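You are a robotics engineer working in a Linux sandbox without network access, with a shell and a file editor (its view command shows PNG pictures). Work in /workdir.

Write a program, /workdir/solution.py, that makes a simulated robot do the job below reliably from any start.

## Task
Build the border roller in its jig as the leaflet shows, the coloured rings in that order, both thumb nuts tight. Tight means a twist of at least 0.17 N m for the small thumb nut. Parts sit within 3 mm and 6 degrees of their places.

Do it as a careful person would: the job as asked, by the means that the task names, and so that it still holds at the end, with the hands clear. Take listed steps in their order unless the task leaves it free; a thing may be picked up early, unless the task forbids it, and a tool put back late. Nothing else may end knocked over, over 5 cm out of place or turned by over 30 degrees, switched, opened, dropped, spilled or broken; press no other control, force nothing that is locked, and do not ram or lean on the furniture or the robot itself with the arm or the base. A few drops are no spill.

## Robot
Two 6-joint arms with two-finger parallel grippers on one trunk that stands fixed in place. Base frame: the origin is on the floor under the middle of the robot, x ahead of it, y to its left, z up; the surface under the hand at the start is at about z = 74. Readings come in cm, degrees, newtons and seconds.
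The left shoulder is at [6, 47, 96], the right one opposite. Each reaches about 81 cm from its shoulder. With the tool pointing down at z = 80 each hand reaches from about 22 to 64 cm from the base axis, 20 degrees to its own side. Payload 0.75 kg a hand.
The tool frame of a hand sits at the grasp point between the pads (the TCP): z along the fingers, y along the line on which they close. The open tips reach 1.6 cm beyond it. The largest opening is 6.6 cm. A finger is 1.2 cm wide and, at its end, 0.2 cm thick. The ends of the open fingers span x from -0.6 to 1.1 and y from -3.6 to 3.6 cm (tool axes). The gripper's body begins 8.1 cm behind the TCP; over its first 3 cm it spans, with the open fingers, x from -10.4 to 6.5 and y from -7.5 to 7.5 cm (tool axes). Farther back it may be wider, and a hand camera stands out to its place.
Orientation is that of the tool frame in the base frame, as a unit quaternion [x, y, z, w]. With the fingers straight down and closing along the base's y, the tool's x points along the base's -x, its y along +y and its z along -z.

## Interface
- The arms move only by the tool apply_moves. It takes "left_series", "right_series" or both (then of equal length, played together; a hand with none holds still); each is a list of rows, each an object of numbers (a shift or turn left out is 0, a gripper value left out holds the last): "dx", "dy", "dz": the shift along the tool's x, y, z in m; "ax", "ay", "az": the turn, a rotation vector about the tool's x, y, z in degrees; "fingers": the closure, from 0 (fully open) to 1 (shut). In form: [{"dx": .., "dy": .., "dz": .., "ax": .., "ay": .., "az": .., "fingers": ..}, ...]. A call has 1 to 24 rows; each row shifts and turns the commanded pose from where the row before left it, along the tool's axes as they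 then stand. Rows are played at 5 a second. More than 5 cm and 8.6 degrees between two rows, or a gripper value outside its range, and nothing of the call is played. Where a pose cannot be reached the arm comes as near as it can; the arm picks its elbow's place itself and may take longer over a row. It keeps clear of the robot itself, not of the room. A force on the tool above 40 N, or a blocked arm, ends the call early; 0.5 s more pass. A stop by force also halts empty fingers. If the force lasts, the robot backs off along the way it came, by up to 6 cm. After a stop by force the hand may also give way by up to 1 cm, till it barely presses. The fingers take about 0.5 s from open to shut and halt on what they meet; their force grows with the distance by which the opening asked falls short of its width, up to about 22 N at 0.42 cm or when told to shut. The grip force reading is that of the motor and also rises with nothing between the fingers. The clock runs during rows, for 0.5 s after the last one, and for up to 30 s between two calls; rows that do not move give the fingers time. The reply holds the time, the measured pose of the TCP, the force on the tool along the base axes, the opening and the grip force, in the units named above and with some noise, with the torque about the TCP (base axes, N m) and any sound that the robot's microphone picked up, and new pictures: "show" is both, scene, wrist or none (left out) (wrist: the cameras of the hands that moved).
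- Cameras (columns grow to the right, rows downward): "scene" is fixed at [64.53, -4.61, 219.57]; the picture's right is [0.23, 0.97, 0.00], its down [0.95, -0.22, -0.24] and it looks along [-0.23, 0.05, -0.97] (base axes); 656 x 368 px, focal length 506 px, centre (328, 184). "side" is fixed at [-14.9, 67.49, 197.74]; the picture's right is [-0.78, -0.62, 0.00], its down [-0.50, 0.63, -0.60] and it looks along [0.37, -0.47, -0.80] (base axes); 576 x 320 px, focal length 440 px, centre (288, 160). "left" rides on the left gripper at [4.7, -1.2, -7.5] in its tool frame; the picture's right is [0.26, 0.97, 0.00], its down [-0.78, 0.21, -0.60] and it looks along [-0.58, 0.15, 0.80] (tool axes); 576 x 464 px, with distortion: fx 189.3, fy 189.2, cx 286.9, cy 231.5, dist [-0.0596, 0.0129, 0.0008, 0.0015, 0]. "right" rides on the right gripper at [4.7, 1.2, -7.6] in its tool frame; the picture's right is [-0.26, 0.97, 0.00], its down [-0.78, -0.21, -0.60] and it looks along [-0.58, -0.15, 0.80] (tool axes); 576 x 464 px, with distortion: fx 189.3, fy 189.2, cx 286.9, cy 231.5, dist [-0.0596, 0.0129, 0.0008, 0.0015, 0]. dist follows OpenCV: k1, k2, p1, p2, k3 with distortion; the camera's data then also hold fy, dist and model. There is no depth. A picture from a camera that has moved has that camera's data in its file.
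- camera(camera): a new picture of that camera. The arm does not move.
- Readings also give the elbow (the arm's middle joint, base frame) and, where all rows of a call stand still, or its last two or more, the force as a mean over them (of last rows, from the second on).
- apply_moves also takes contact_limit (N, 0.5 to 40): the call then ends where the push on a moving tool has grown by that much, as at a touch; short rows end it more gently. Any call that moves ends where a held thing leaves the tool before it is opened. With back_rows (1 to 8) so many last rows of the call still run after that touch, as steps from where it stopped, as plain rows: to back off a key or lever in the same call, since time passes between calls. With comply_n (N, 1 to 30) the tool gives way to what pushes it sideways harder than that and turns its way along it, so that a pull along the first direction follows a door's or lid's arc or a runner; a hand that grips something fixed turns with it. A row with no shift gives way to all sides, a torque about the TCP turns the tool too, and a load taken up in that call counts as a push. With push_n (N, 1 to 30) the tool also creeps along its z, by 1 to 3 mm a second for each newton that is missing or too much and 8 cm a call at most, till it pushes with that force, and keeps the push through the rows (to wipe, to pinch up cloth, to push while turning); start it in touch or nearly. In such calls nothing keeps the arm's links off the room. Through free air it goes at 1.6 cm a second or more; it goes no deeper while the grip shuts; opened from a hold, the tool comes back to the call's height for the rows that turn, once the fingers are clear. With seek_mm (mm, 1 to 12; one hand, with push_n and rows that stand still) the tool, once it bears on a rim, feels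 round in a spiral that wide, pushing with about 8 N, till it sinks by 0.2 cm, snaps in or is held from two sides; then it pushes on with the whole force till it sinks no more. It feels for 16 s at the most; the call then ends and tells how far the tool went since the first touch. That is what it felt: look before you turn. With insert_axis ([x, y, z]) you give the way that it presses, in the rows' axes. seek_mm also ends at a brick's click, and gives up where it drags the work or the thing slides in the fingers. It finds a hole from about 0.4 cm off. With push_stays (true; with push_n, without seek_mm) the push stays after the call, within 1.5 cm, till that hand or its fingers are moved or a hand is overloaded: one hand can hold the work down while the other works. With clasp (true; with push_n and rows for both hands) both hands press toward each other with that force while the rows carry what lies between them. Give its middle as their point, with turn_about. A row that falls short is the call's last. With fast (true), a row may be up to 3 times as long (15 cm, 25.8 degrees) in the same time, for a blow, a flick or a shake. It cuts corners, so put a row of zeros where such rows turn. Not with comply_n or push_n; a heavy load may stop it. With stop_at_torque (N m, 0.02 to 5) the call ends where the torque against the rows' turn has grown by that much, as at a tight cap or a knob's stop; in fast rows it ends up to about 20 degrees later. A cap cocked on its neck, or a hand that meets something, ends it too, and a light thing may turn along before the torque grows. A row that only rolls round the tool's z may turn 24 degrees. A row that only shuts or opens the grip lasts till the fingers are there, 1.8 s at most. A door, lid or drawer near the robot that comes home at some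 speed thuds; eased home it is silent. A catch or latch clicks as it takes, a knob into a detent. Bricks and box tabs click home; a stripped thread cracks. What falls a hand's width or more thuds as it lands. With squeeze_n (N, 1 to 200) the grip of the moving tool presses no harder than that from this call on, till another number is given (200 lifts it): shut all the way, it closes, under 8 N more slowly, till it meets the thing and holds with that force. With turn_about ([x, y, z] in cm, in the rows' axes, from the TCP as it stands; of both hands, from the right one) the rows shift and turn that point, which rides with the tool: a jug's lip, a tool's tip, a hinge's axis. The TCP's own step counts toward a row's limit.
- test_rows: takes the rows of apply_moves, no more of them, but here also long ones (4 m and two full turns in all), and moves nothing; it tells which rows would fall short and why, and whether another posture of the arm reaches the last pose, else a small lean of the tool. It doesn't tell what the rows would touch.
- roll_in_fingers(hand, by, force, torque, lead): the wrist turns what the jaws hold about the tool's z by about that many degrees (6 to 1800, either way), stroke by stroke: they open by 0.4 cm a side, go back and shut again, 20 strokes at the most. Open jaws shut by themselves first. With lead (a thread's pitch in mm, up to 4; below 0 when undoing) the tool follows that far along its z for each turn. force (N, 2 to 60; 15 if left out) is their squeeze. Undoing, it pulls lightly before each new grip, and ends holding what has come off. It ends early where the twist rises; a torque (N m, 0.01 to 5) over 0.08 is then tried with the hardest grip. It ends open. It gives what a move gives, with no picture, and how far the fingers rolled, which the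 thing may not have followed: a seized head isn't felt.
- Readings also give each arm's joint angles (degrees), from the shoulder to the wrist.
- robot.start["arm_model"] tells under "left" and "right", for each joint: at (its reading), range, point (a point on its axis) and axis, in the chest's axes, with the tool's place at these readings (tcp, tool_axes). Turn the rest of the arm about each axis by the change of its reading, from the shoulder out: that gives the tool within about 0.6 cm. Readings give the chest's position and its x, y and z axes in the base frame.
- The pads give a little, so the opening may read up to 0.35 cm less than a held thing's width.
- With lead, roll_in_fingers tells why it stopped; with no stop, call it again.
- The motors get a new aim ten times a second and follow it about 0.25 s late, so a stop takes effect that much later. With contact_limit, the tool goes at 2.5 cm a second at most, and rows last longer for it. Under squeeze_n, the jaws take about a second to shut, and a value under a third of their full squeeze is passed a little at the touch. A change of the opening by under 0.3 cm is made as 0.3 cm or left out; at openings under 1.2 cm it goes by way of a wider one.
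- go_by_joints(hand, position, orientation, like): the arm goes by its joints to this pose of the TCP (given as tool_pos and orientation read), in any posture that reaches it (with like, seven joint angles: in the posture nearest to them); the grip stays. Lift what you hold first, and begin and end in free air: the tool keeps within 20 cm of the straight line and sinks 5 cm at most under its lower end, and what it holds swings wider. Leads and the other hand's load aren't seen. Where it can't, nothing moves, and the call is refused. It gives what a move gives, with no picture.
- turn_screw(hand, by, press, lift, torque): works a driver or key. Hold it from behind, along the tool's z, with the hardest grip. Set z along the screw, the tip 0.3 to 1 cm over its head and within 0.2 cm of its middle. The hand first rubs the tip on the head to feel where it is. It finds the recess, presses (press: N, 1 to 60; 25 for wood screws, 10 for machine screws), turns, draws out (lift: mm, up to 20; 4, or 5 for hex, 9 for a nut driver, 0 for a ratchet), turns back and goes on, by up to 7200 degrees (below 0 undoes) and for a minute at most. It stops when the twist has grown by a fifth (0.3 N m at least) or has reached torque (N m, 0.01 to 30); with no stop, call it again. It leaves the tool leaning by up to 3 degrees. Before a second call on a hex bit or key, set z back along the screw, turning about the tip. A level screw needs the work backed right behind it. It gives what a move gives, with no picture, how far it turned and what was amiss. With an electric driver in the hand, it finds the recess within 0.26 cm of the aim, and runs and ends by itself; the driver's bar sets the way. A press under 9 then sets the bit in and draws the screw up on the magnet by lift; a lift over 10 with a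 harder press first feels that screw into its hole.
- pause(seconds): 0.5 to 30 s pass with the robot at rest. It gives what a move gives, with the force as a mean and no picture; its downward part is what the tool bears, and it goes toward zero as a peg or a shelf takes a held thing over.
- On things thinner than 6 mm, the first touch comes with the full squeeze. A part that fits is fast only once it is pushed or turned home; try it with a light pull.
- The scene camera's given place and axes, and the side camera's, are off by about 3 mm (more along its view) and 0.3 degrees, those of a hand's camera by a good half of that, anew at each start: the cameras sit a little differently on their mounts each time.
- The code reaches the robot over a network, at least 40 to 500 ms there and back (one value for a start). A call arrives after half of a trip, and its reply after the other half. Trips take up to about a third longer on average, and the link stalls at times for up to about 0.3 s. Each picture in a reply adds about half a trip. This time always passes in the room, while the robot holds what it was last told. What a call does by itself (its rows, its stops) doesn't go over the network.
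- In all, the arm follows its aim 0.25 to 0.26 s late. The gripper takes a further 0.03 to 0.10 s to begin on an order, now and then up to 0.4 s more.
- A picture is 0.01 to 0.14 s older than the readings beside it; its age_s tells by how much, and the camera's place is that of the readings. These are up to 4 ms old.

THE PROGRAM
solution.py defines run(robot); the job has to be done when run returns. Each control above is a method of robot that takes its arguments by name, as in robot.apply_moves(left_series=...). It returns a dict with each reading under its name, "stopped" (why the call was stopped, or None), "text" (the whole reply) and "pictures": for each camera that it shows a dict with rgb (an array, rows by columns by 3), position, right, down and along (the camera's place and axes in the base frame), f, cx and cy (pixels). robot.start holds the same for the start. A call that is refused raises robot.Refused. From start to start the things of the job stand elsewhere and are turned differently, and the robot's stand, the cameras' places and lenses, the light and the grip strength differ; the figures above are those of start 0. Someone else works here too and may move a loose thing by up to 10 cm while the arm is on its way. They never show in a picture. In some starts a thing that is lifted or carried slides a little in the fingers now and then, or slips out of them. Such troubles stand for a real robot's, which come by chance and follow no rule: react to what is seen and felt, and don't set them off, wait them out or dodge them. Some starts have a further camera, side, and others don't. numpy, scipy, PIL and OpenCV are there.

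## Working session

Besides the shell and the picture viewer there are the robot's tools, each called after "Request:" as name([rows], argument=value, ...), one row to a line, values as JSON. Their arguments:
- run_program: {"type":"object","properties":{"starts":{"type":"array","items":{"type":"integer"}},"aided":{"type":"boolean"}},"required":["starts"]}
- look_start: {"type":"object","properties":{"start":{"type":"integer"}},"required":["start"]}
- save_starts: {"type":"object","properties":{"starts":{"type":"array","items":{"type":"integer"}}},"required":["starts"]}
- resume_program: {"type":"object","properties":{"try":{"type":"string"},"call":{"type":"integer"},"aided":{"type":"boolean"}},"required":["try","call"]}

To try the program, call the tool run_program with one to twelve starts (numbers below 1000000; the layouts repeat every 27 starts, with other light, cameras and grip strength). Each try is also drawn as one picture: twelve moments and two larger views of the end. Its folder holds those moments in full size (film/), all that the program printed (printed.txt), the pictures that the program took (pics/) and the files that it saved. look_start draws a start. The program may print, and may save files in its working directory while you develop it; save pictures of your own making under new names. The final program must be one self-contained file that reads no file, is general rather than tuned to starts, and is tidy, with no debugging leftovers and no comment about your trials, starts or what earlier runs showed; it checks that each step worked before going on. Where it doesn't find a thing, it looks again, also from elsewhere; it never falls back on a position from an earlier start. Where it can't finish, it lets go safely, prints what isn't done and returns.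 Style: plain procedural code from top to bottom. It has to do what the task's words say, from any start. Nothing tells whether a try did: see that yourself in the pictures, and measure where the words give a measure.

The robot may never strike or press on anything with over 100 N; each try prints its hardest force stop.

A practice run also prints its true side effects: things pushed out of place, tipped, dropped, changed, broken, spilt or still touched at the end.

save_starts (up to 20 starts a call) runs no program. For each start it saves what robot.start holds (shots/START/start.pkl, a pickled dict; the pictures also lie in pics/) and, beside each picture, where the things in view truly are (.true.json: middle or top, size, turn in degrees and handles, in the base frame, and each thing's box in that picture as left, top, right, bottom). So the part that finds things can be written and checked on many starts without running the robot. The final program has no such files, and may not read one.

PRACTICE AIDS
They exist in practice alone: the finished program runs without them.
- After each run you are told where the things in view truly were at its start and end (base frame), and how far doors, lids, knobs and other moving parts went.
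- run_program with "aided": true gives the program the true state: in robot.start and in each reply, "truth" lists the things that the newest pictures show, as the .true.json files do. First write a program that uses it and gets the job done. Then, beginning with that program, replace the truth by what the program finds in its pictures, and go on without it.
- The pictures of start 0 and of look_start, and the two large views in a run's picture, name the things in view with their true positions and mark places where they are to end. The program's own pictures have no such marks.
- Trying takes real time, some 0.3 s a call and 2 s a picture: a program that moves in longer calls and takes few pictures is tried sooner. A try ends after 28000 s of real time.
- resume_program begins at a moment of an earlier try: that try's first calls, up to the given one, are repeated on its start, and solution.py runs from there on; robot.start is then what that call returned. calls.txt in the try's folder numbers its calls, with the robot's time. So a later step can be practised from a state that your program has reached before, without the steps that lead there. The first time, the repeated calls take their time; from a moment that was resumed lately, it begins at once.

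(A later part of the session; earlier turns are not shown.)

```bash
cd /workdir && cat src/e_move.py src/f_survey.py
```

```text
# ---------------------------------------------------------------- moving

FULL_OPENING = 6.59


class Trouble(Exception):
    """A step did not go as planned."""


def lag(hand, q, way):
    """How far the joints come to rest off their aims, by sag and friction, after moving each way."""
    load = levers(hand, q) @ [1.05, 1.16, 0.34] / 30
    sag = np.array([0, 0.5 + 0.22 * load, 0.4, 0, 0.12, 0])
    play = np.array([0.06, 0.27 * load, 0.33, 0.15, 0.18, 0.15])
    return sag - way * play + S[hand]['learnt'][0] + way * S[hand]['learnt'][1]


def note(reply):
    for hand in SIDE:
        if hand + '_joint angles' in reply:
            S[hand].update(q=read_joints(hand, reply), width=reply[hand + '_width'])
    return reply


def send(hand, aims, openings=(), show=False, **options):
    """Plays joint aims, one to a row, with the openings of the fingers that go with the first rows."""
    arm, rows = S[hand], []
    for k, aim in enumerate(aims):
        start = arm['aim']
        step = inv(fk(hand, start)) @ fk(hand, aim)
        parts = int(max(np.linalg.norm(step[:3, 3]) / 4.5, np.linalg.norm(rotvec(step[:3, :3])) / 8)) + 1
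        for part in range(1, parts + 1):
            last, arm['aim'] = arm['aim'], start + (aim - start) * part / parts
            step = inv(fk(hand, last)) @ fk(hand, arm['aim'])
            rows.append(dict(zip(('dx', 'dy', 'dz', 'ax', 'ay', 'az'), np.r_[step[:3, 3] / 100, rotvec(step[:3, :3])].round(8).tolist())))
        if k < len(openings) and openings[k] is not None:
            rows[-1]['fingers'] = float(np.clip(1 - openings[k] / FULL_OPENING, 0, 1))
    while rows:
        batch, rows = rows[:24], rows[24:]
        pictures = {'show': 'wrist'} if show and not rows else {}
        reply = note(S['robot'].apply_moves(**{hand + '_series': batch}, **pictures, **options))
        if reply['stopped']:
            arm.update(aim=arm['q'] - lag(hand, arm['q'], 0), way=np.zeros(6), unsure=True)
            if not options:
                raise Trouble('the %s arm was stopped: %s' % (hand, reply['stopped']))
            break
    return reply


def aims_for(hand, path):
    """Aims that take the joints through the readings of a path, with their sag and friction allowed for."""
    arm = S[hand]
    aim, at, way, aims = arm['aim'], arm['q'], arm['way'], []
    for k, q in enumerate(path):
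        ahead = path[min(k + 2, len(path) - 1)]
        going = np.where(np.abs(ahead - at) > [0.04, 0.05, 0.05, 0.15, 0.15, 0.15], np.sign(ahead - at), 0)
        turned = np.where(going != 0, going, way)
        if k == 0 and np.any(turned[:3] != way[:3]):
            aims.append(np.where(turned != way, aim + 0.8 * (at - lag(hand, at, turned) - aim), aim))
        aim, at, way = np.where(going != 0, q - lag(hand, q, turned), aim), np.where(going != 0, q, at), turned
        aims.append(aim)
    arm['way'] = way
    return aims


def follow(hand, path, opening=None, show=False):
    """Takes the joints along a path and learns from where they came to rest."""
    arm = S[hand]
    before, aims = arm['q'], aims_for(hand, path)
    reply = send(hand, aims + aims[-1:] * (2 if show else 0), [opening], show)
    if not arm['touching']:
        miss = np.clip(arm['q'] - arm['aim'] - lag(hand, arm['q'], arm['way']), -1, 1) * (np.abs(arm['q'] - before) > 0.25)
        arm['learnt'] += np.array([0.2 * miss, 0.12 * miss * arm['way']])
    return hand_view(hand, reply) if show else None


def eased(count):
    """Shares of a way, row by row, that start and end gently."""
    t = np.arange(1, count + 1) / count
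    return 0.35 * t + 0.65 * t * t * (3 - 2 * t)


def line(hand, A, B, pace):
    """Joint readings along the straight line between two tool poses, or None where it leaves the reach."""
    step = between(A, B)
    count = int(max(np.linalg.norm(step[:3]) / pace, np.linalg.norm(step[3:]) / 5)) + 1
    path = [joints_for(hand, nudged(A, step * share)) for share in eased(count)]
    return None if any(q is None for q in path) else path


def arc(hand, a, b):
    """Joint readings along the even swing of all joints from a to b."""
    length = np.linalg.norm(fk(hand, a)[:3, 3] - fk(hand, b)[:3, 3])
    return [a + (b - a) * share for share in eased(int(max(length / 2.8, np.abs(b - a).max() / 6)) + 1)]


def glide(hand, T, pace=1.2, opening=None, show=False):
    path = line(hand, tool_pose(hand), T, pace)
    if path is None:
        raise Trouble('a pose is beyond the reach of the %s arm' % hand)
    return follow(hand, path, opening, show)


def trim(hand, shift, share=1.0):
    """Shifts the tool by a little with the three big joints, whose steps are the finest."""
    q, p = S[hand]['q'], tool_pose(hand)[:3, 3]
    J = np.stack([(tool_pose(hand, q + 0.01 * e)[:3, 3] - p) / 0.01 for e in np.eye(6)[:3]], 1)
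    return q + share * np.r_[np.linalg.solve(J.T @ J + 0.003 * np.eye(3), J.T @ shift), 0, 0, 0]


def settle(hand, T, within, tries=4):
    """Corrects the tool's pose by the readings till it is within a distance of T."""
    for _ in range(tries):
        miss = between(tool_pose(hand), T)
        if np.linalg.norm(miss[3:]) > 1.2:
            glide(hand, T)
        elif np.linalg.norm(miss[:3]) > within:
            follow(hand, [trim(hand, miss[:3], 0.8)])
        else:
            break


def look(hand):
    return hand_view(hand, send(hand, [S[hand]['aim']], show=True))


def set_fingers(hand, opening):
    send(hand, [S[hand]['aim']] * 2, [opening])
    return S[hand]['width']


def take_aim(hand):
    """Makes the arm's commanded pose known again, in free air."""
    arm = S[hand]
    aim = arm['q'] - lag(hand, arm['q'], 0)
    T = fk(hand, aim)
    note(S['robot'].go_by_joints(hand=hand, position=T[:3, 3].tolist(), orientation=Rotation.from_matrix(T[:3, :3]).as_quat().tolist(),
                                 like=np.insert(aim, 2, 0).tolist()))
    arm.update(aim=aim, way=np.zeros(6), unsure=False)


# ---------------------------------------------------------------- keeping clear

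def corners(x, y, z):
    return np.array([(a, b, c) for a in x for b in y for c in z], float)


def hand_pieces(opening):
    """The fingers, camera and body of a hand as convex hulls in the tool's axes."""
    finger = np.array([(x, y, z) for x, z, thick in [(-0.1, 1.6, 0.3), (0.8, 1.6, 0.3), (3.1, -5.5, 2.3), (3.1, -8, 2.3), (-1, -8, 2.3), (-1, -5.5, 2.3)]
                       for y in (0, thick)]) + [0, opening / 2, 0]
    return [ConvexHull(p) for p in (finger, finger * [1, -1, 1], corners((3, 6.8), (-3.3, 3.3), (-9, -6.6)),
                                    corners((-10.4, 6.5), (-7.5, 7.5), (-20, -8.1)))]


def load_piece(part, grip):
    """The hull of a held part in the tool's axes."""
    return ConvexHull(apply(grip, outline(KINDS[part['kind']]['shapes'], np.zeros(3), 1.5)[0]))


def obstacles(but=None):
    """Points on everything that stands on the board, and on the leaflet and the tub behind it."""
    wall = [(20.5 + 0.27 * z * (y > -36), y, z) for y in np.arange(-60, 45, 2.0) for z in np.arange(2, 30 if y > -36 else 13, 2.0)]
    return np.concatenate([apply(T, outline(shapes, np.array([-30.0, 0, 0]), 0.6)[0]) for shapes, T in bodies(but)] + [apply(S['board'], wall)])


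def clearance(pieces, T, points):
    """About how far the pieces of a hand at the pose T keep from some points."""
    local = apply(inv(T), points[np.linalg.norm(points - T[:3, 3], axis=1) < 22])
    if not len(local):
        return 9.0
    return min((local @ p.equations[:, :3].T + p.equations[:, 3]).max(1).min() for p in pieces)


def height_over_board(pieces, T):
    """How far the lowest corner of some pieces keeps above the board or the table."""
    points = apply(inv(S['board']) @ T, np.concatenate([p.points for p in pieces]))
    return (points[:, 2] + BOARD_THICK * (np.abs(points[:, :2]) > BOARD_HALF + 0.1).any(1)).min()


def travel(hand, T, opening=None, show=False):
    """Goes to a pose in free air by the lowest way that keeps clear of everything."""
    arm = S[hand]
    pieces = hand_pieces(max(arm['width'], opening or 0)) + ([load_piece(arm['part'], arm['grip'])] if arm['part'] else [])
    points, here = obstacles(), tool_pose(hand)

    def room(pose_):
        return min(clearance(pieces, pose_, points), height_over_board(pieces, pose_) + 0.5)
    best = (-9, None)
    for level in S['board'][2, 3] + np.array([0, 8, 11, 14, 18, 21, 24, 27]):
        for back in (0, 5):
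            tops = [shifted(P, max(level - P[2, 3], 0) * EZ + back * (level > P[2, 3]) * unit((shoulder(hand) - P[:3, 3]) * [1, 1, 0])) for P in (here, T)]
            up, down = line(hand, here, tops[0], 2.2), line(hand, tops[1], T, 2.0)
            over = joints_for(hand, tops[1])
            if up is None or down is None or over is None:
                continue
            across = arc(hand, up[-1], over)
            ends = [min(room(P), 2.0) for P in (here, T)]
            spare = min([room(tool_pose(hand, q)) - 2.0 for q in across[1:-1]]
                        + [room(tool_pose(hand, q)) - end + 0.3 for path, end in zip((up, down), ends) for q in path])
            if spare > best[0]:
                best = (spare, up[:-1] * (len(up) > 1) + up[-1:] * (len(up) > 1) + across + down * (len(down) > 1))
            break
        if best[0] >= 0:
            break
    if best[0] < -1.2:
        raise Trouble('no clear way for the %s arm' % hand)
    return follow(hand, best[1], opening, show)

# ---------------------------------------------------------------- the first look round

def park(hand):
    """Takes a hand to its own side, where it hides nothing and is not in the other's way."""
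    T = pose(leaning(-15 * SIDE[hand], 10), (33, 52 * SIDE[hand], 101))
    if 'frame' in S:
        travel(hand, T)
    else:
        follow(hand, arc(hand, S[hand]['q'], joints_for(hand, T)))


def scene_view():
    picture = S['robot'].camera(camera='scene')['pictures']['scene']
    return make_view(picture, camera_pose(picture))


def lookout(hand, x, y, heading, lean):
    """A pose high over a place of the board, leaning as much more as the reach needs."""
    side = SIDE[hand]
    for more in range(0, 45, 5):
        T = S['board'] @ pose(leaning(heading * side, lean + more), (x, y * side, 21.5))
        q = joints_for(hand, T)
        if q is not None and q[2] > 40:
            return T
    return None


def look_round(hand, places):
    poses = [lookout(hand, *place) for place in places]
    return [travel(hand, T, FULL_OPENING, show=True) for T in poses if T is not None]


def learn_arm(hand):
    """Pictures of the board from several postures, with the arm's errors fitted to the board's outline in them."""
    views = look_round(hand, [(-12, 30, -15, 0), (-1, 28, -40, 25), (-2, 21, -80, 10), (-13, 14, -10, 0), (-4, 10, -15, 25), (-9, 3, -65, 15), (0, 6, -50, 30)])
    for _ in range(2):
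        if calibrate(hand, views, [], (30, 20, 10, 5, 3))[1] > 0.7:
            park(hand)
            return views
        views += look_round(hand, [(-8, 34, 10, 10), (-14, 22, -45, 5), (-6, 16, -100, 15)])
        S[hand]['errors'] = np.zeros(len(ERROR_SPREAD))
    raise Trouble('the %s hand does not make out the board' % hand)


def list_parts(views):
    """Adds the parts that are not known yet, the surest first, and tells whether all are known now."""
    for kind, info in KINDS.items():
        missing = info['count'] - sum(p['kind'] == kind for p in S['parts'])
        for T, merit in find_parts(views, kind, bodies()) if missing else []:
            free = all(np.linalg.norm(p['T'][:2, 3] - T[:2, 3]) > 2 for p in S['parts'] if p['state'] == 'loose')
            if missing and merit > 0.22 and free:
                S['parts'].append({'kind': kind, 'T': T, 'state': 'loose'})
                missing -= 1
    return len(S['parts']) == sum(info['count'] for info in KINDS.values())


def survey(robot):
    S.clear()
    S.update(robot=robot, parts=[])
    for hand in SIDE:
        S[hand] = {'errors': np.zeros(len(ERROR_SPREAD)), 'learnt': np.zeros((2, 6)), 'part': None, 'touching': False}
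    note(robot.start)
    for hand in SIDE:
        take_aim(hand)
        park(hand)
    for _ in range(3):
        S['board'] = find_board(scene_view(), 74.0)
        if S['board'] is not None:
            break
    else:
        raise Trouble('the board is not to be seen')
    S['frame'] = S['board'] @ FRAME_IN_JIG
    views = {hand: learn_arm(hand) for hand in ('right', 'left')}
    list_parts(views['left'] + views['right'])
    for hand in ('right', 'left'):
        things = [(BOARD, S['board'], [1e-3] * 6), (JIG, S['board'], [1e-3] * 6), (FRAME, S['frame'], [0.1, 0.1, 0.1, 1, 1, 1])]
        things += [(KINDS[p['kind']]['shapes'], p['T'], [0.2, 0.2, 0.03, 0.2, 0.2, 3]) for p in S['parts']]
        poses = calibrate(hand, views[hand], things, (3, 2))[0]
        S['frame'] = poses[2]
        for part, T in zip(S['parts'], poses[3:]):
            part['T'] = T
    return views
```

```bash
cd /workdir && cat src/g_handle.py src/h_fit.py src/z_dev.py src/x_run.py build.sh dev.py
```

```text
# ---------------------------------------------------------------- choosing how to take a part

TIP_HEIGHT = {'core': 4.0, 'nut': 0.45, 'green ring': 0.3, 'side plate': 0.1}


def grasp(kind, heading, lean):
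    """The tool's pose in a part's axes, with the pads on its middle and the tips just above its foot."""
    R = leaning(heading, lean)
    pad = np.array([0.35 + 0.3 * min(lean / 25, 1), 0, 1.6])
    lowest = (R @ ([0.8, 0, 1.6] - pad))[2]
    return pose(R, (TIP_HEIGHT.get(kind, 0.15) - lowest) * EZ - R @ pad)


def heading_of(T):
    return np.degrees(np.arctan2(-T[0, 1], T[1, 1]))


def azimuth(hand, place):
    return np.degrees(np.arctan2(place[1] - shoulder(hand)[1], place[0] - shoulder(hand)[0]))


def wide(kind):
    return min(KINDS[kind]['width'] + 1.6, FULL_OPENING)


def ease(hand, T):
    """From 1 for an easy posture down to 0 at a joint's limit, the full stretch or a straight wrist."""
    q = joints_for(hand, T)
    if q is None:
        return -1.0
    return min((q[2] - 26) / 14, (q[4] - 10) / 14, (140 - abs(q[3])) / 70, (165 - abs(q[5])) / 40, *(JOINT_HIGH - q)[[1, 2, 4]] / 12, 1.0) - (abs(q[3]) + abs(q[5])) / 900


def rate(hand, T, rise, pieces, points):
    """How easy and how clear a pose and the way straight up from it are."""
    merit = min(ease(hand, T), ease(hand, shifted(T, rise * EZ)))
    if merit > 0:
        merit = min(merit, min(clearance(pieces, shifted(T, h * EZ), points) for h in np.linspace(0, rise, 3)) / 0.7)
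    return merit if height_over_board(pieces, T) > 0 else -1.0


def grasps(hand, part, leans):
    """The grasps that a hand can use on a part, each with its merit."""
    kind = part['kind']
    headings = {'core': (0, 90, 180, 270), 'side plate': (90, 270)}.get(kind, range(0, 360, 6))
    pieces, points = hand_pieces(wide(kind)), obstacles(part)
    rated = [(rate(hand, part['T'] @ G, 5, pieces, points), G) for lean in leans for G in (grasp(kind, h, lean) for h in headings)]
    return [(merit, G) for merit, G in rated if merit > 0]


def turns(kind, G):
    """The turns about its axis with which a part may go into its place."""
    if KINDS[kind]['period'] and kind != 'core':
        return np.arange(0, 360, KINDS[kind]['period'])
    return np.arange(-90, 91, 10) - heading_of(G)


def best_turn(hand, part, G, seat):
    """Merit and pose of the best way in which a part, held by a grasp, can be let down to its seat."""
    kind = part['kind']
    pieces, points = hand_pieces(KINDS[kind]['width'] + 0.8), obstacles(part)
    low = max(release_height(kind, seat, G) - seat[2, 3], 0.5)
    rise = apply(S['frame'], [0, 0, THREAD_TOP])[2] + 0.8 - seat[2, 3] - low
    options = [seat @ pose(rot(EZ, turn)) for turn in turns(kind, G)]
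    return max(((rate(hand, shifted(T, low * EZ) @ G, rise, pieces, points), T) for T in options), key=lambda o: o[0])


def release_height(kind, seat, G):
    """How low a part can be carried before the hand's body comes too near the top of the axle."""
    return apply(S['frame'], [0, 0, THREAD_TOP])[2] - G[2, 3] - 7.0 / -G[2, 2]


def plan_fitting(parts, seat):
    """The best part, hand and grasp to bring one of some like parts straight to a seat, with its merit."""
    best = (0.0, None, None, None)
    for part in parts:
        for hand in SIDE:
            options = grasps(hand, part, (30, 40) if part['kind'] in ('side plate', 'nut') else (30,))
            for merit, G in sorted(options, key=lambda o: -o[0]):
                if merit > best[0]:
                    merit = min(merit, best_turn(hand, part, G, seat)[0]) - (G[2, 2] > -0.8) * 0.15
                    best = max(best, (merit, part, hand, G), key=lambda b: b[0])
    return best


def free_spot(hand, part, G):
    """A pose on the board, clear of all else, where this hand can put a part and the left one take it well."""
    kind, points = part['kind'], obstacles(part)
    pieces, best = hand_pieces(wide(kind)), (0.0, None)
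    for spot in lattice(S['board'], BOARD_HALF - 4, 2.0).reshape(-1, 3):
        gap = np.linalg.norm(points[:, :2] - spot[:2], axis=1).min() - max(KINDS[kind]['radius'], 3.8 * (kind == 'side plate'))
        bound = min(gap / 2.5, 1.0) - np.linalg.norm(spot - S['frame'][:3, 3]) / 100
        if bound > best[0]:
            bound = min(bound, np.median([rate('left', shifted(grasp(kind, azimuth('left', spot) + d, 30), spot), 5, pieces, points) for d in (-30, 0, 30)]))
        for d in (0, -20, 20, -40, 40):
            if bound > best[0]:
                T = pose(rot(EZ, azimuth(hand, spot) + d - heading_of(G)), spot)
                best = max(best, (min(bound, rate(hand, T @ G, 5, pieces, points)), T), key=lambda b: b[0])
    if best[1] is None:
        raise Trouble('no free spot for the ' + kind)
    return best[1]


# ---------------------------------------------------------------- taking and putting down

def like_before(T, before, period):
    """The pose T turned about its own axis, as far as that changes nothing, to be nearest to an earlier one."""
    x = T[:3, :3].T @ before[:3, 0]
    turn = np.degrees(np.arctan2(x[1], x[0]))
    return T @ pose(rot(EZ, turn - wrap(turn, period) if period else turn))


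def see_again(part, view, reach):
    """Measures a loose part anew where it was last seen and tells whether it is there."""
    info = KINDS[part['kind']]
    T, match = fit_loose([view], part['kind'], part['T'][:2, 3], bodies(part), reach)
    if match > 0.3:
        part['T'] = like_before(T, part['T'], info['period'])
    return match > 0.3


def see_held(hand, view, others=()):
    """Measures how the part sits in the fingers."""
    arm, tool = S[hand], tool_pose(hand, view['q'])
    kind = arm['part']['kind']
    shapes, T = KINDS[kind]['shapes'], tool @ arm['grip']
    T, match = fit([view], shapes, T, (0.15, 0.15, 0.15, 2, 2, 2), others, (4, 3, 2, 2))
    arm['grip'], arm['part']['T'] = inv(tool) @ T, T
    return match


def use(hand):
    """Sends the other hand out of the way before this one works."""
    other = 'left' if hand == 'right' else 'right'
    if abs(tool_pose(other)[1, 3]) < 45:
        park(other)


def take(hand, part, G):
    """Grips a part and lifts it a little."""
    kind, arm = part['kind'], S[hand]
    use(hand)
    view = travel(hand, shifted(part['T'] @ G, (5.5 if kind == 'core' else 4.5) * EZ), wide(kind), show=True)
    if not see_again(part, view, 0.8):
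        raise Trouble('the %s is not where it was' % kind)
    hover = KINDS[kind]['height'] + 0.9
    if not see_again(part, glide(hand, shifted(part['T'] @ G, hover * EZ), show=True), 0.4):
        raise Trouble('the %s is not where it was' % kind)
    goal = part['T'] @ G
    settle(hand, shifted(goal, hover * EZ), 0.25, 2)
    glide(hand, shifted(goal, 0.25 * EZ), 0.5)
    settle(hand, goal, 0.1)
    grip = inv(tool_pose(hand)) @ part['T']
    width = set_fingers(hand, 0)
    if not -0.5 < width - KINDS[kind]['width'] < 0.3:
        raise Trouble('the fingers missed the ' + kind)
    grip[1, 3] = 0
    arm.update(part=part, grip=grip)
    part['state'] = 'held'
    view = glide(hand, shifted(tool_pose(hand), 3 * EZ), show=True)
    print('took', kind, hand, width, 'match', see_held(hand, view), between(inv(G), arm['grip']))


def put_down(hand, T):
    """Sets the held part down on the board, lets go and looks where it lies."""
    arm = S[hand]
    part = arm['part']
    see_held(hand, travel(hand, shifted(T, 2.5 * EZ) @ inv(arm['grip']), show=True))
    goal = T @ inv(arm['grip'])
    glide(hand, shifted(goal, 0.3 * EZ), 0.6)
    settle(hand, goal, 0.12, 2)
    set_fingers(hand, wide(part['kind']))
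    part.update(state='loose', T=tool_pose(hand) @ arm['grip'])
    arm['part'] = None
    if not see_again(part, glide(hand, shifted(tool_pose(hand), 5 * EZ), show=True), 0.6):
        raise Trouble('the %s is not where it was put' % part['kind'])


def fetch(kind, seat):
    """Gets a part of a kind into a hand that can bring it to a seat, by way of a free spot if need be."""
    parts = [p for p in S['parts'] if p['kind'] == kind and p['state'] == 'loose']
    merit, part, hand, G = plan_fitting(parts, seat)
    print('plan', kind, merit, hand)
    if merit < 0.45:
        options = [(m - 0.4 * (1 + (p['T'] @ g)[2, 2]), p, h, g) for p in parts for h in SIDE for m, g in grasps(h, p, (0, 15, 30, 42))]
        if not options:
            raise Trouble('the %s is out of reach' % kind)
        _, part, hand, G = max(options, key=lambda o: o[0])
        spot = free_spot(hand, part, G)
        take(hand, part, G)
        put_down(hand, spot)
        merit, part, hand, G = plan_fitting([part], seat)
        print('plan', kind, merit, hand)
        if part is None:
            raise Trouble('no hand can bring the %s to its place' % kind)
    take(hand, part, G)
    return hand

# ---------------------------------------------------------------- putting parts on the axle

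def see_work(hand, view):
    """Measures the frame and the held part in one picture; gives the part's pose in the frame's axes."""
    arm = S[hand]
    held = [(KINDS[arm['part']['kind']]['shapes'], tool_pose(hand, view['q']) @ arm['grip'])]
    before = S['frame']
    S['frame'], match = fit([view], FRAME, before, (0.12, 0.12, 0.08, 1, 1, 0.6), bodies() + held, (5, 3, 2, 2))
    for part in S['parts']:
        if part['state'] == 'fitted':
            part['T'] = S['frame'] @ inv(before) @ part['T']
    held_match = see_held(hand, view, bodies())
    at = inv(S['frame']) @ arm['part']['T']
    DEV['at'] = 'n%d at %s tilt %s m %.2f %.2f top %s' % (DEV['n'], at[:3, 3], at[:2, 2] * 57.3, match, held_match, apply(inv(S['board'] @ FRAME_IN_JIG) @ S['frame'], [0, 0, SHOULDER]) - [0, 0, SHOULDER])
    return at

# ---- dev
import pickle, time
DEV = {'n': 0, 'log': [], 'truth': None, 'views': []}
class Spy:
    def __init__(self, robot): self.r = robot; self.start = robot.start; self.Refused = robot.Refused
    def __getattr__(self, name):
        f = getattr(self.r, name)
        def call(**kw):
            r = f(**kw); DEV['n'] += 1; DEV['last'] = r
            if r.get('truth'): DEV['truth'] = r['truth']
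            DEV['log'].append((DEV['n'], name, kw, {k: v for k, v in r.items() if k != 'pictures'}))
            return r
        return call
def slim(v): return {k: x for k, x in v.items() if k != 'img'}
_hand_view = hand_view
def hand_view(hand, reply):
    v = _hand_view(hand, reply); v['n'] = DEV['n']; DEV['views'].append(v)
    if len(DEV['views']) > 40:
        DEV['views'][-41] = slim(DEV['views'][-41])
    return v
def state(): return pickle.loads(pickle.dumps({k: v for k, v in S.items() if k != 'robot'}))
def checkpoint(tag):
    pickle.dump(state(), open('cp_%d.pkl' % DEV['n'], 'wb')); print('CP', tag, DEV['n'])
def restore(robot, folder, n):
    S.clear(); S.update(pickle.load(open('/workdir/runs/%s/cp_%d.pkl' % (folder, n), 'rb'))); S['robot'] = Spy(robot); DEV['n'] = n
def dump():
    pickle.dump((state(), [slim(v) for v in DEV['views']], DEV['log']), open('log.pkl', 'wb'))
np.set_printoptions(linewidth=200, suppress=True, precision=2)
def run(robot):
    restore(robot, '011_start6', 49)
    try:
        hand = 'left'; arm = S[hand]; S['frame'] = S['board'] @ FRAME_IN_JIG
        arm['grip'] = arm['grip']
        at0 = see_work(hand, look(hand)); R = rot(EZ, np.degrees(np.arctan2(at0[1, 0], at0[0, 0])))
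        at = lambda x, y, z: S['frame'] @ pose(R, (x, y, z)) @ inv(arm['grip'])
        def see(tag):
            a = see_work(hand, look(hand)); print(tag, DEV['at'], 'F', DEV['last'].get('left_mean force')); return a
        def hover(x, y):
            arm['touching'] = False
            glide(hand, shifted(tool_pose(hand), (SHOULDER + 0.5 - (inv(S['frame']) @ tool_pose(hand) @ arm['grip'])[2, 3]) * EZ), 0.5)
            if arm['unsure']: take_aim(hand)
            see_work(hand, look(hand))
            settle(hand, at(x, y, SHOULDER + 0.4), 0.07, 3)
            return see('hover')
        def down(depth):
            arm['touching'] = True
            glide(hand, shifted(tool_pose(hand), -depth * S['frame'][:3, 2]), 0.2)
            return see('  down')
        def spiral(radius):
            C = fk(hand, arm['aim'])
            aims = [ik(hand, shifted(C, radius * min(k / 12, (23 - k) / 6, 1) * np.array([np.cos(k * 1.05), np.sin(k * 1.05), 0]))) for k in range(24)]
            send(hand, aims)
            return see('  spiral')
        def seek():
            axis = tool_pose(hand)[:3, :3].T @ -EZ
            r = send(hand, [arm['aim']] * 3, push_n=3, seek_mm=4, insert_axis=axis.tolist())
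            print('  ', r['stopped'], [l for l in r['text'].split('\n') if not l.startswith(('left_', 'right_', 'chest', 'left j'))])
            arm['unsure'] = True
            return see('  seek')
        for x, y, how in ((0, 0, 's'), (0.1, 0, 's'), (0, 0.12, 's'), (-0.1, -0.1, 's'), (0.1, -0.1, 's'), (0.12, 0.1, 'k')):
            hover(x, y)
            a = down(1.2)
            if a[2, 3] > SHOULDER - 0.35:
                a = spiral(0.4) if how == 's' else seek()
    finally:
        dump()
#!/bin/sh
cd /workdir; cat src/[a-k]_*.py src/z_dev.py ${1:-src/x_run.py} > solution.py; python -m py_compile solution.py
import pickle,sys,json,glob,time
for _f in sorted(glob.glob('/workdir/src/[a-k]_*.py')): exec(compile(open(_f).read(),_f,'exec'))
from scipy.optimize import least_squares
np.set_printoptions(linewidth=200,suppress=True,precision=2,legacy='1.25')
def save(n,im): cv2.imwrite('/workdir/v/'+n+'.png',im[:,:,::-1])
def grid(ims,cols):
    H=max(i.shape[0] for i in ims);W=max(i.shape[1] for i in ims)
    ims=[cv2.copyMakeBorder(i,0,H-i.shape[0],0,W-i.shape[1],0) for i in ims]
    while len(ims)%cols: ims.append(ims[0]*0)
    return np.vstack([np.hstack(ims[r:r+cols]) for r in range(0,len(ims),cols)])
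def zoom(view,uvs,size=400,centre=None,half=None,label='',gamma=0.75):
    if not isinstance(uvs,list): uvs=[uvs]
    if centre is None or half is None: al=np.concatenate(uvs)
    if centre is None: centre=(al.min(0)+al.max(0))/2
    if half is None: half=max((al.max(0)-al.min(0)).max()/2+10,20)
    sc=size/2/half
    A=np.array([[sc,0,size/2-sc*centre[0]],[0,sc,size/2-sc*centre[1]]])
    im=cv2.warpAffine(view['rgb'],A,(size,size),flags=cv2.INTER_CUBIC)
    im=(255*(im/255.)**gamma).astype(np.uint8)
    for uv,col in zip(uvs,[(0,255,0),(255,0,255),(0,255,255),(255,255,0),(255,128,0)]*4):
        for u,v in uv@A[:,:2].T+A[:,2]:
            if abs(u)<3000 and abs(v)<3000: cv2.circle(im,(int(round(u)),int(round(v))),1,col,-1)
    cv2.putText(im,str(label),(3,13),0,0.45,(255,255,0),1)
    return im
def load(run,start='*'):
    f=glob.glob('/workdir/runs/%03d_start%s/log.pkl'%(run,start))[0]
    st,views,log=pickle.load(open(f,'rb')); S.clear(); S.update(st)
    for v in views: v['img']=cv2.GaussianBlur(v['rgb'].astype(np.float32),(0,0),0.6)
    return views,log,int(f.split('start')[1].split('/')[0])
def truth(s): return json.load(open(f'/workdir/shots/{s%27}/pics/000_scene.true.json'))['things']
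```

View /workdir/start0/pics/000_scene.png

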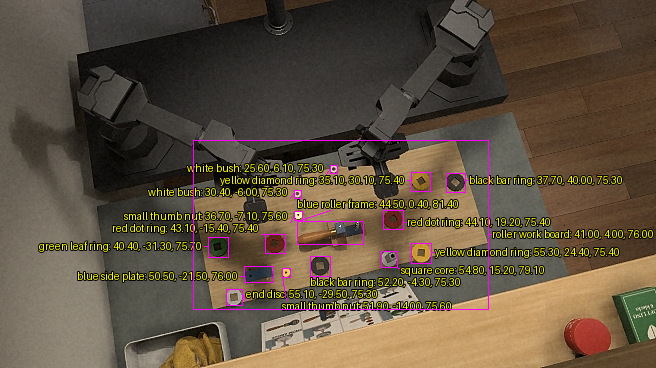

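```bash
cd /workdir && ls runs runs/013_start6 runs/013_start6/pics | head -120; cat sv.py; cat runs/013_start6/printed.txt; cat shots/6/pics/000_scene.true.json | head -c 3500
```

```text
runs:
003_start3
004_start0
005_start0
006_start1
007_start1
008_start0
009_start0
010_start15
010_start4
011_start6
012_start15
013_start6

runs/013_start6:
calls.txt
film
film.png
log.pkl
pics
printed.txt
solution.py

runs/013_start6/pics:
065_left.json
065_left.png
066_left.json
066_left.png
068_left.json
068_left.png
072_left.json
072_left.png
075_left.json
075_left.png
078_left.json
078_left.png
080_left.json
080_left.png
084_left.json
084_left.png
087_left.json
087_left.png
089_left.json
089_left.png
092_left.json
092_left.png
095_left.json
095_left.png
097_left.json
097_left.png
100_left.json
100_left.png
102_left.json
102_left.png
106_left.json
106_left.png
108_left.json
108_left.png
111_left.json
111_left.png
113_left.json
113_left.png
118_left.json
118_left.png
120_left.json
120_left.png
122_left.json
122_left.png
126_left.json
126_left.png
129_left.json
129_left.png
exec(open('dev.py').read())
# sv.py run start size half n...
V,log,s=load(int(sys.argv[1]),sys.argv[2]); size,half=int(sys.argv[3]),int(sys.argv[4])
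ims=[]
for n in sys.argv[5:]:
    for v in V:
        if v['n']==int(n): ims.append(zoom(v,[],size,np.array([287,205.]),half,n))
save('a',grid(ims,min(len(ims),1600//size)))
hover n56 at [ 0.03 -0.06 11.18] tilt [-0.76 -0.46] m 0.50 0.68 top [ 0.07 -0.04 -0.  ] F [2.68, -2.71, -2.76]
  down n58 at [ 0.16 -0.23 10.85] tilt [-1.66 -1.34] m 0.54 0.68 top [ 0.25  0.13 -0.07] F [-1.41, 2.75, 9.68]
  spiral n60 at [ 0.15 -0.2  10.87] tilt [-1.4  -1.59] m 0.50 0.65 top [ 0.41  0.18 -0.14] F [-3.65, 4.73, 9.28]
hover n66 at [ 0.14  0.   11.23] tilt [0.28 0.89] m 0.48 0.65 top [ 0.22  0.04 -0.07] F [4.58, -4.8, -2.49]
  down n68 at [ 0.2  -0.08 10.89] tilt [-0.29 -0.34] m 0.52 0.68 top [ 0.41  0.15 -0.13] F [-1.97, 2.82, 12.46]
  spiral n70 at [ 0.23 -0.17 10.88] tilt [ 0.35 -0.47] m 0.55 0.70 top [ 0.37  0.17 -0.12] F [-5.21, 5.74, 9.65]
hover n75 at [ 0.03  0.18 11.33] tilt [-0.27 -0.08] m 0.74 0.71 top [ 0.24  0.11 -0.11] F [2.98, -3.26, -2.58]
  down n77 at [ 0.22  0.03 10.88] tilt [-0.94 -0.35] m 0.50 0.69 top [ 0.31  0.2  -0.13] F [-1.54, 1.75, 8.24]
  spiral n79 at [ 0.2   0.02 10.92] tilt [-0.95 -0.59] m 0.49 0.71 top [ 0.39  0.16 -0.17] F [-2.6, 2.56, 8.75]
hover n85 at [ 0.08 -0.18 11.24] tilt [ 0.58 -0.17] m 0.52 0.73 top [ 0.32  0.15 -0.15] F [0.14, 0.27, -3.75]
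  down n87 at [ 0.28 -0.24 10.98] tilt [ 0.71 -0.81] m 0.72 0.72 top [ 0.37  0.2  -0.26] F [-2.74, 3.83, 12.54]
  spiral n89 at [ 0.46 -0.39 10.93] tilt [ 1.65 -1.84] m 0.61 0.71 top [ 0.21  0.33 -0.23] F [-3.5, 3.91, 9.01]
hover n95 at [ 0.25 -0.32 11.28] tilt [0.41 0.06] m 0.51 0.75 top [ 0.07  0.32 -0.23] F [6.9, -6.92, -1.71]
  down n97 at [ 0.16 -0.13  9.95] tilt [-0.27  0.78] m 0.52 0.70 top [ 0.19  0.2  -0.15] F [0.41, -0.71, 2.21]
hover n103 at [ 0.13  0.08 11.01] tilt [ 0.6 -0.4] m 0.52 0.70 top [ 0.09  0.33 -0.18] F [-4.36, 4.12, 0.68]
  down n105 at [ 0.1  -0.15  9.86] tilt [1.32 1.19] m 0.62 0.67 top [ 0.04  0.36 -0.16] F [1.31, -2.23, 2.88]
{"time_s": 0.0, "things": [{"name": "white bush", "centre": [33.8, 5.0, 75.3], "size": [2.2, 2.2, 0.8], "yaw": -169.0, "tilt": 0, "foot_top_z": [74.9, 75.7], "box": [292, 204, 301, 213]}, {"name": "square core", "centre": [57.6, 11.3, 79.1], "size": [4.4, 4.4, 8.5], "yaw": -177.0, "tilt": 0, "foot_top_z": [74.9, 83.4], "box": [255, 102, 273, 125]}, {"name": "black bar ring", "centre": [46.8, 34.2, 75.3], "size": [5.5, 5.5, 0.8], "yaw": -174.0, "tilt": 0, "foot_top_z": [74.9, 75.7], "box": [163, 155, 186, 177]}, {"name": "red dot ring", "centre": [48.4, -20.5, 75.4], "size": [5.5, 5.5, 1.0], "yaw": -13.0, "tilt": 0, "foot_top_z": [74.9, 75.9], "box": [383, 134, 398, 152]}, {"name": "yellow diamond ring", "centre": [30.7, 21.4, 75.4], "size": [5.5, 5.5, 1.0], "yaw": 145.0, "tilt": 0, "foot_top_z": [74.9, 75.9], "box": [223, 216, 241, 238]}, {"name": "green leaf ring", "centre": [35.1, -38.7, 75.7], "size": [5.5, 5.5, 1.6], "yaw": 67.0, "tilt": 0, "foot_top_z": [74.9, 76.5], "box": [464, 176, 486, 197]}, {"name": "yellow diamond ring", "centre": [57.4, 23.2, 75.4], "size": [5.5, 5.5, 1.0], "yaw": -62.0, "tilt": 0, "foot_top_z":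 [74.9, 75.9], "box": [206, 110, 228, 132]}, {"name": "red dot ring", "centre": [44.5, 12.5, 75.4], "size": [5.5, 5.5, 1.0], "yaw": -25.0, "tilt": 0, "foot_top_z": [74.9, 75.9], "box": [255, 157, 274, 177]}, {"name": "black bar ring", "centre": [34.2, -14.0, 75.3], "size": [5.5, 5.5, 0.8], "yaw": 143.0, "tilt": 0, "foot_top_z": [74.9, 75.7], "box": [362, 194, 377, 212]}, {"name": "end disc", "centre": [44.2, -34.3, 75.3], "size": [4.4, 4.4, 0.8], "yaw": 133.0, "tilt": 0, "foot_top_z": [74.9, 75.7], "box": [442, 144, 460, 162]}, {"name": "white bush", "centre": [34.2, -1.9, 75.3], "size": [2.2, 2.2, 0.8], "yaw": -163.0, "tilt": 0, "foot_top_z": [74.9, 75.7], "box": [320, 200, 329, 209]}, {"name": "blue side plate", "centre": [55.5, -26.5, 76.0], "size": [7.6, 3.0, 0.6], "yaw": -90.0, "tilt": 0, "foot_top_z": [75.7, 76.3], "box": [399, 104, 431, 117]}, {"name": "small thumb nut", "centre": [59.0, -14.1, 75.6], "size": [2.4, 2.4, 1.4], "yaw": 48.0, "tilt": 0, "foot_top_z": [74.9, 76.3], "box": [359, 97, 369, 107]}, {"name": "small thumb nut", "centre": [55.9, -19.2, 75.6], "size": [2.4, 2.4, 1.4], "yaw": 88.0, "tilt": 0, "foot_top_z": [74.9, 76.3], "box": [381, 107, 391, 117]}, {"name": "blue roller frame", "centre": [49.5, -4.6, 81.4], "size": [18.3, 3.0, 13.1], "yaw": -90.0, "tilt": 2, "foot_top_z": [74.6, 88.2], "box": [292, 126, 369, 152]}, {"name": "roller work board", "centre": [46.0, -1.0, 76.0], "size": [80.0, 32.0, 4.1], "yaw": -90.0, "tilt": 0, "foot_top_z": [74.0, 78.1], "box": [154, 84, 484, 230]}]}
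```

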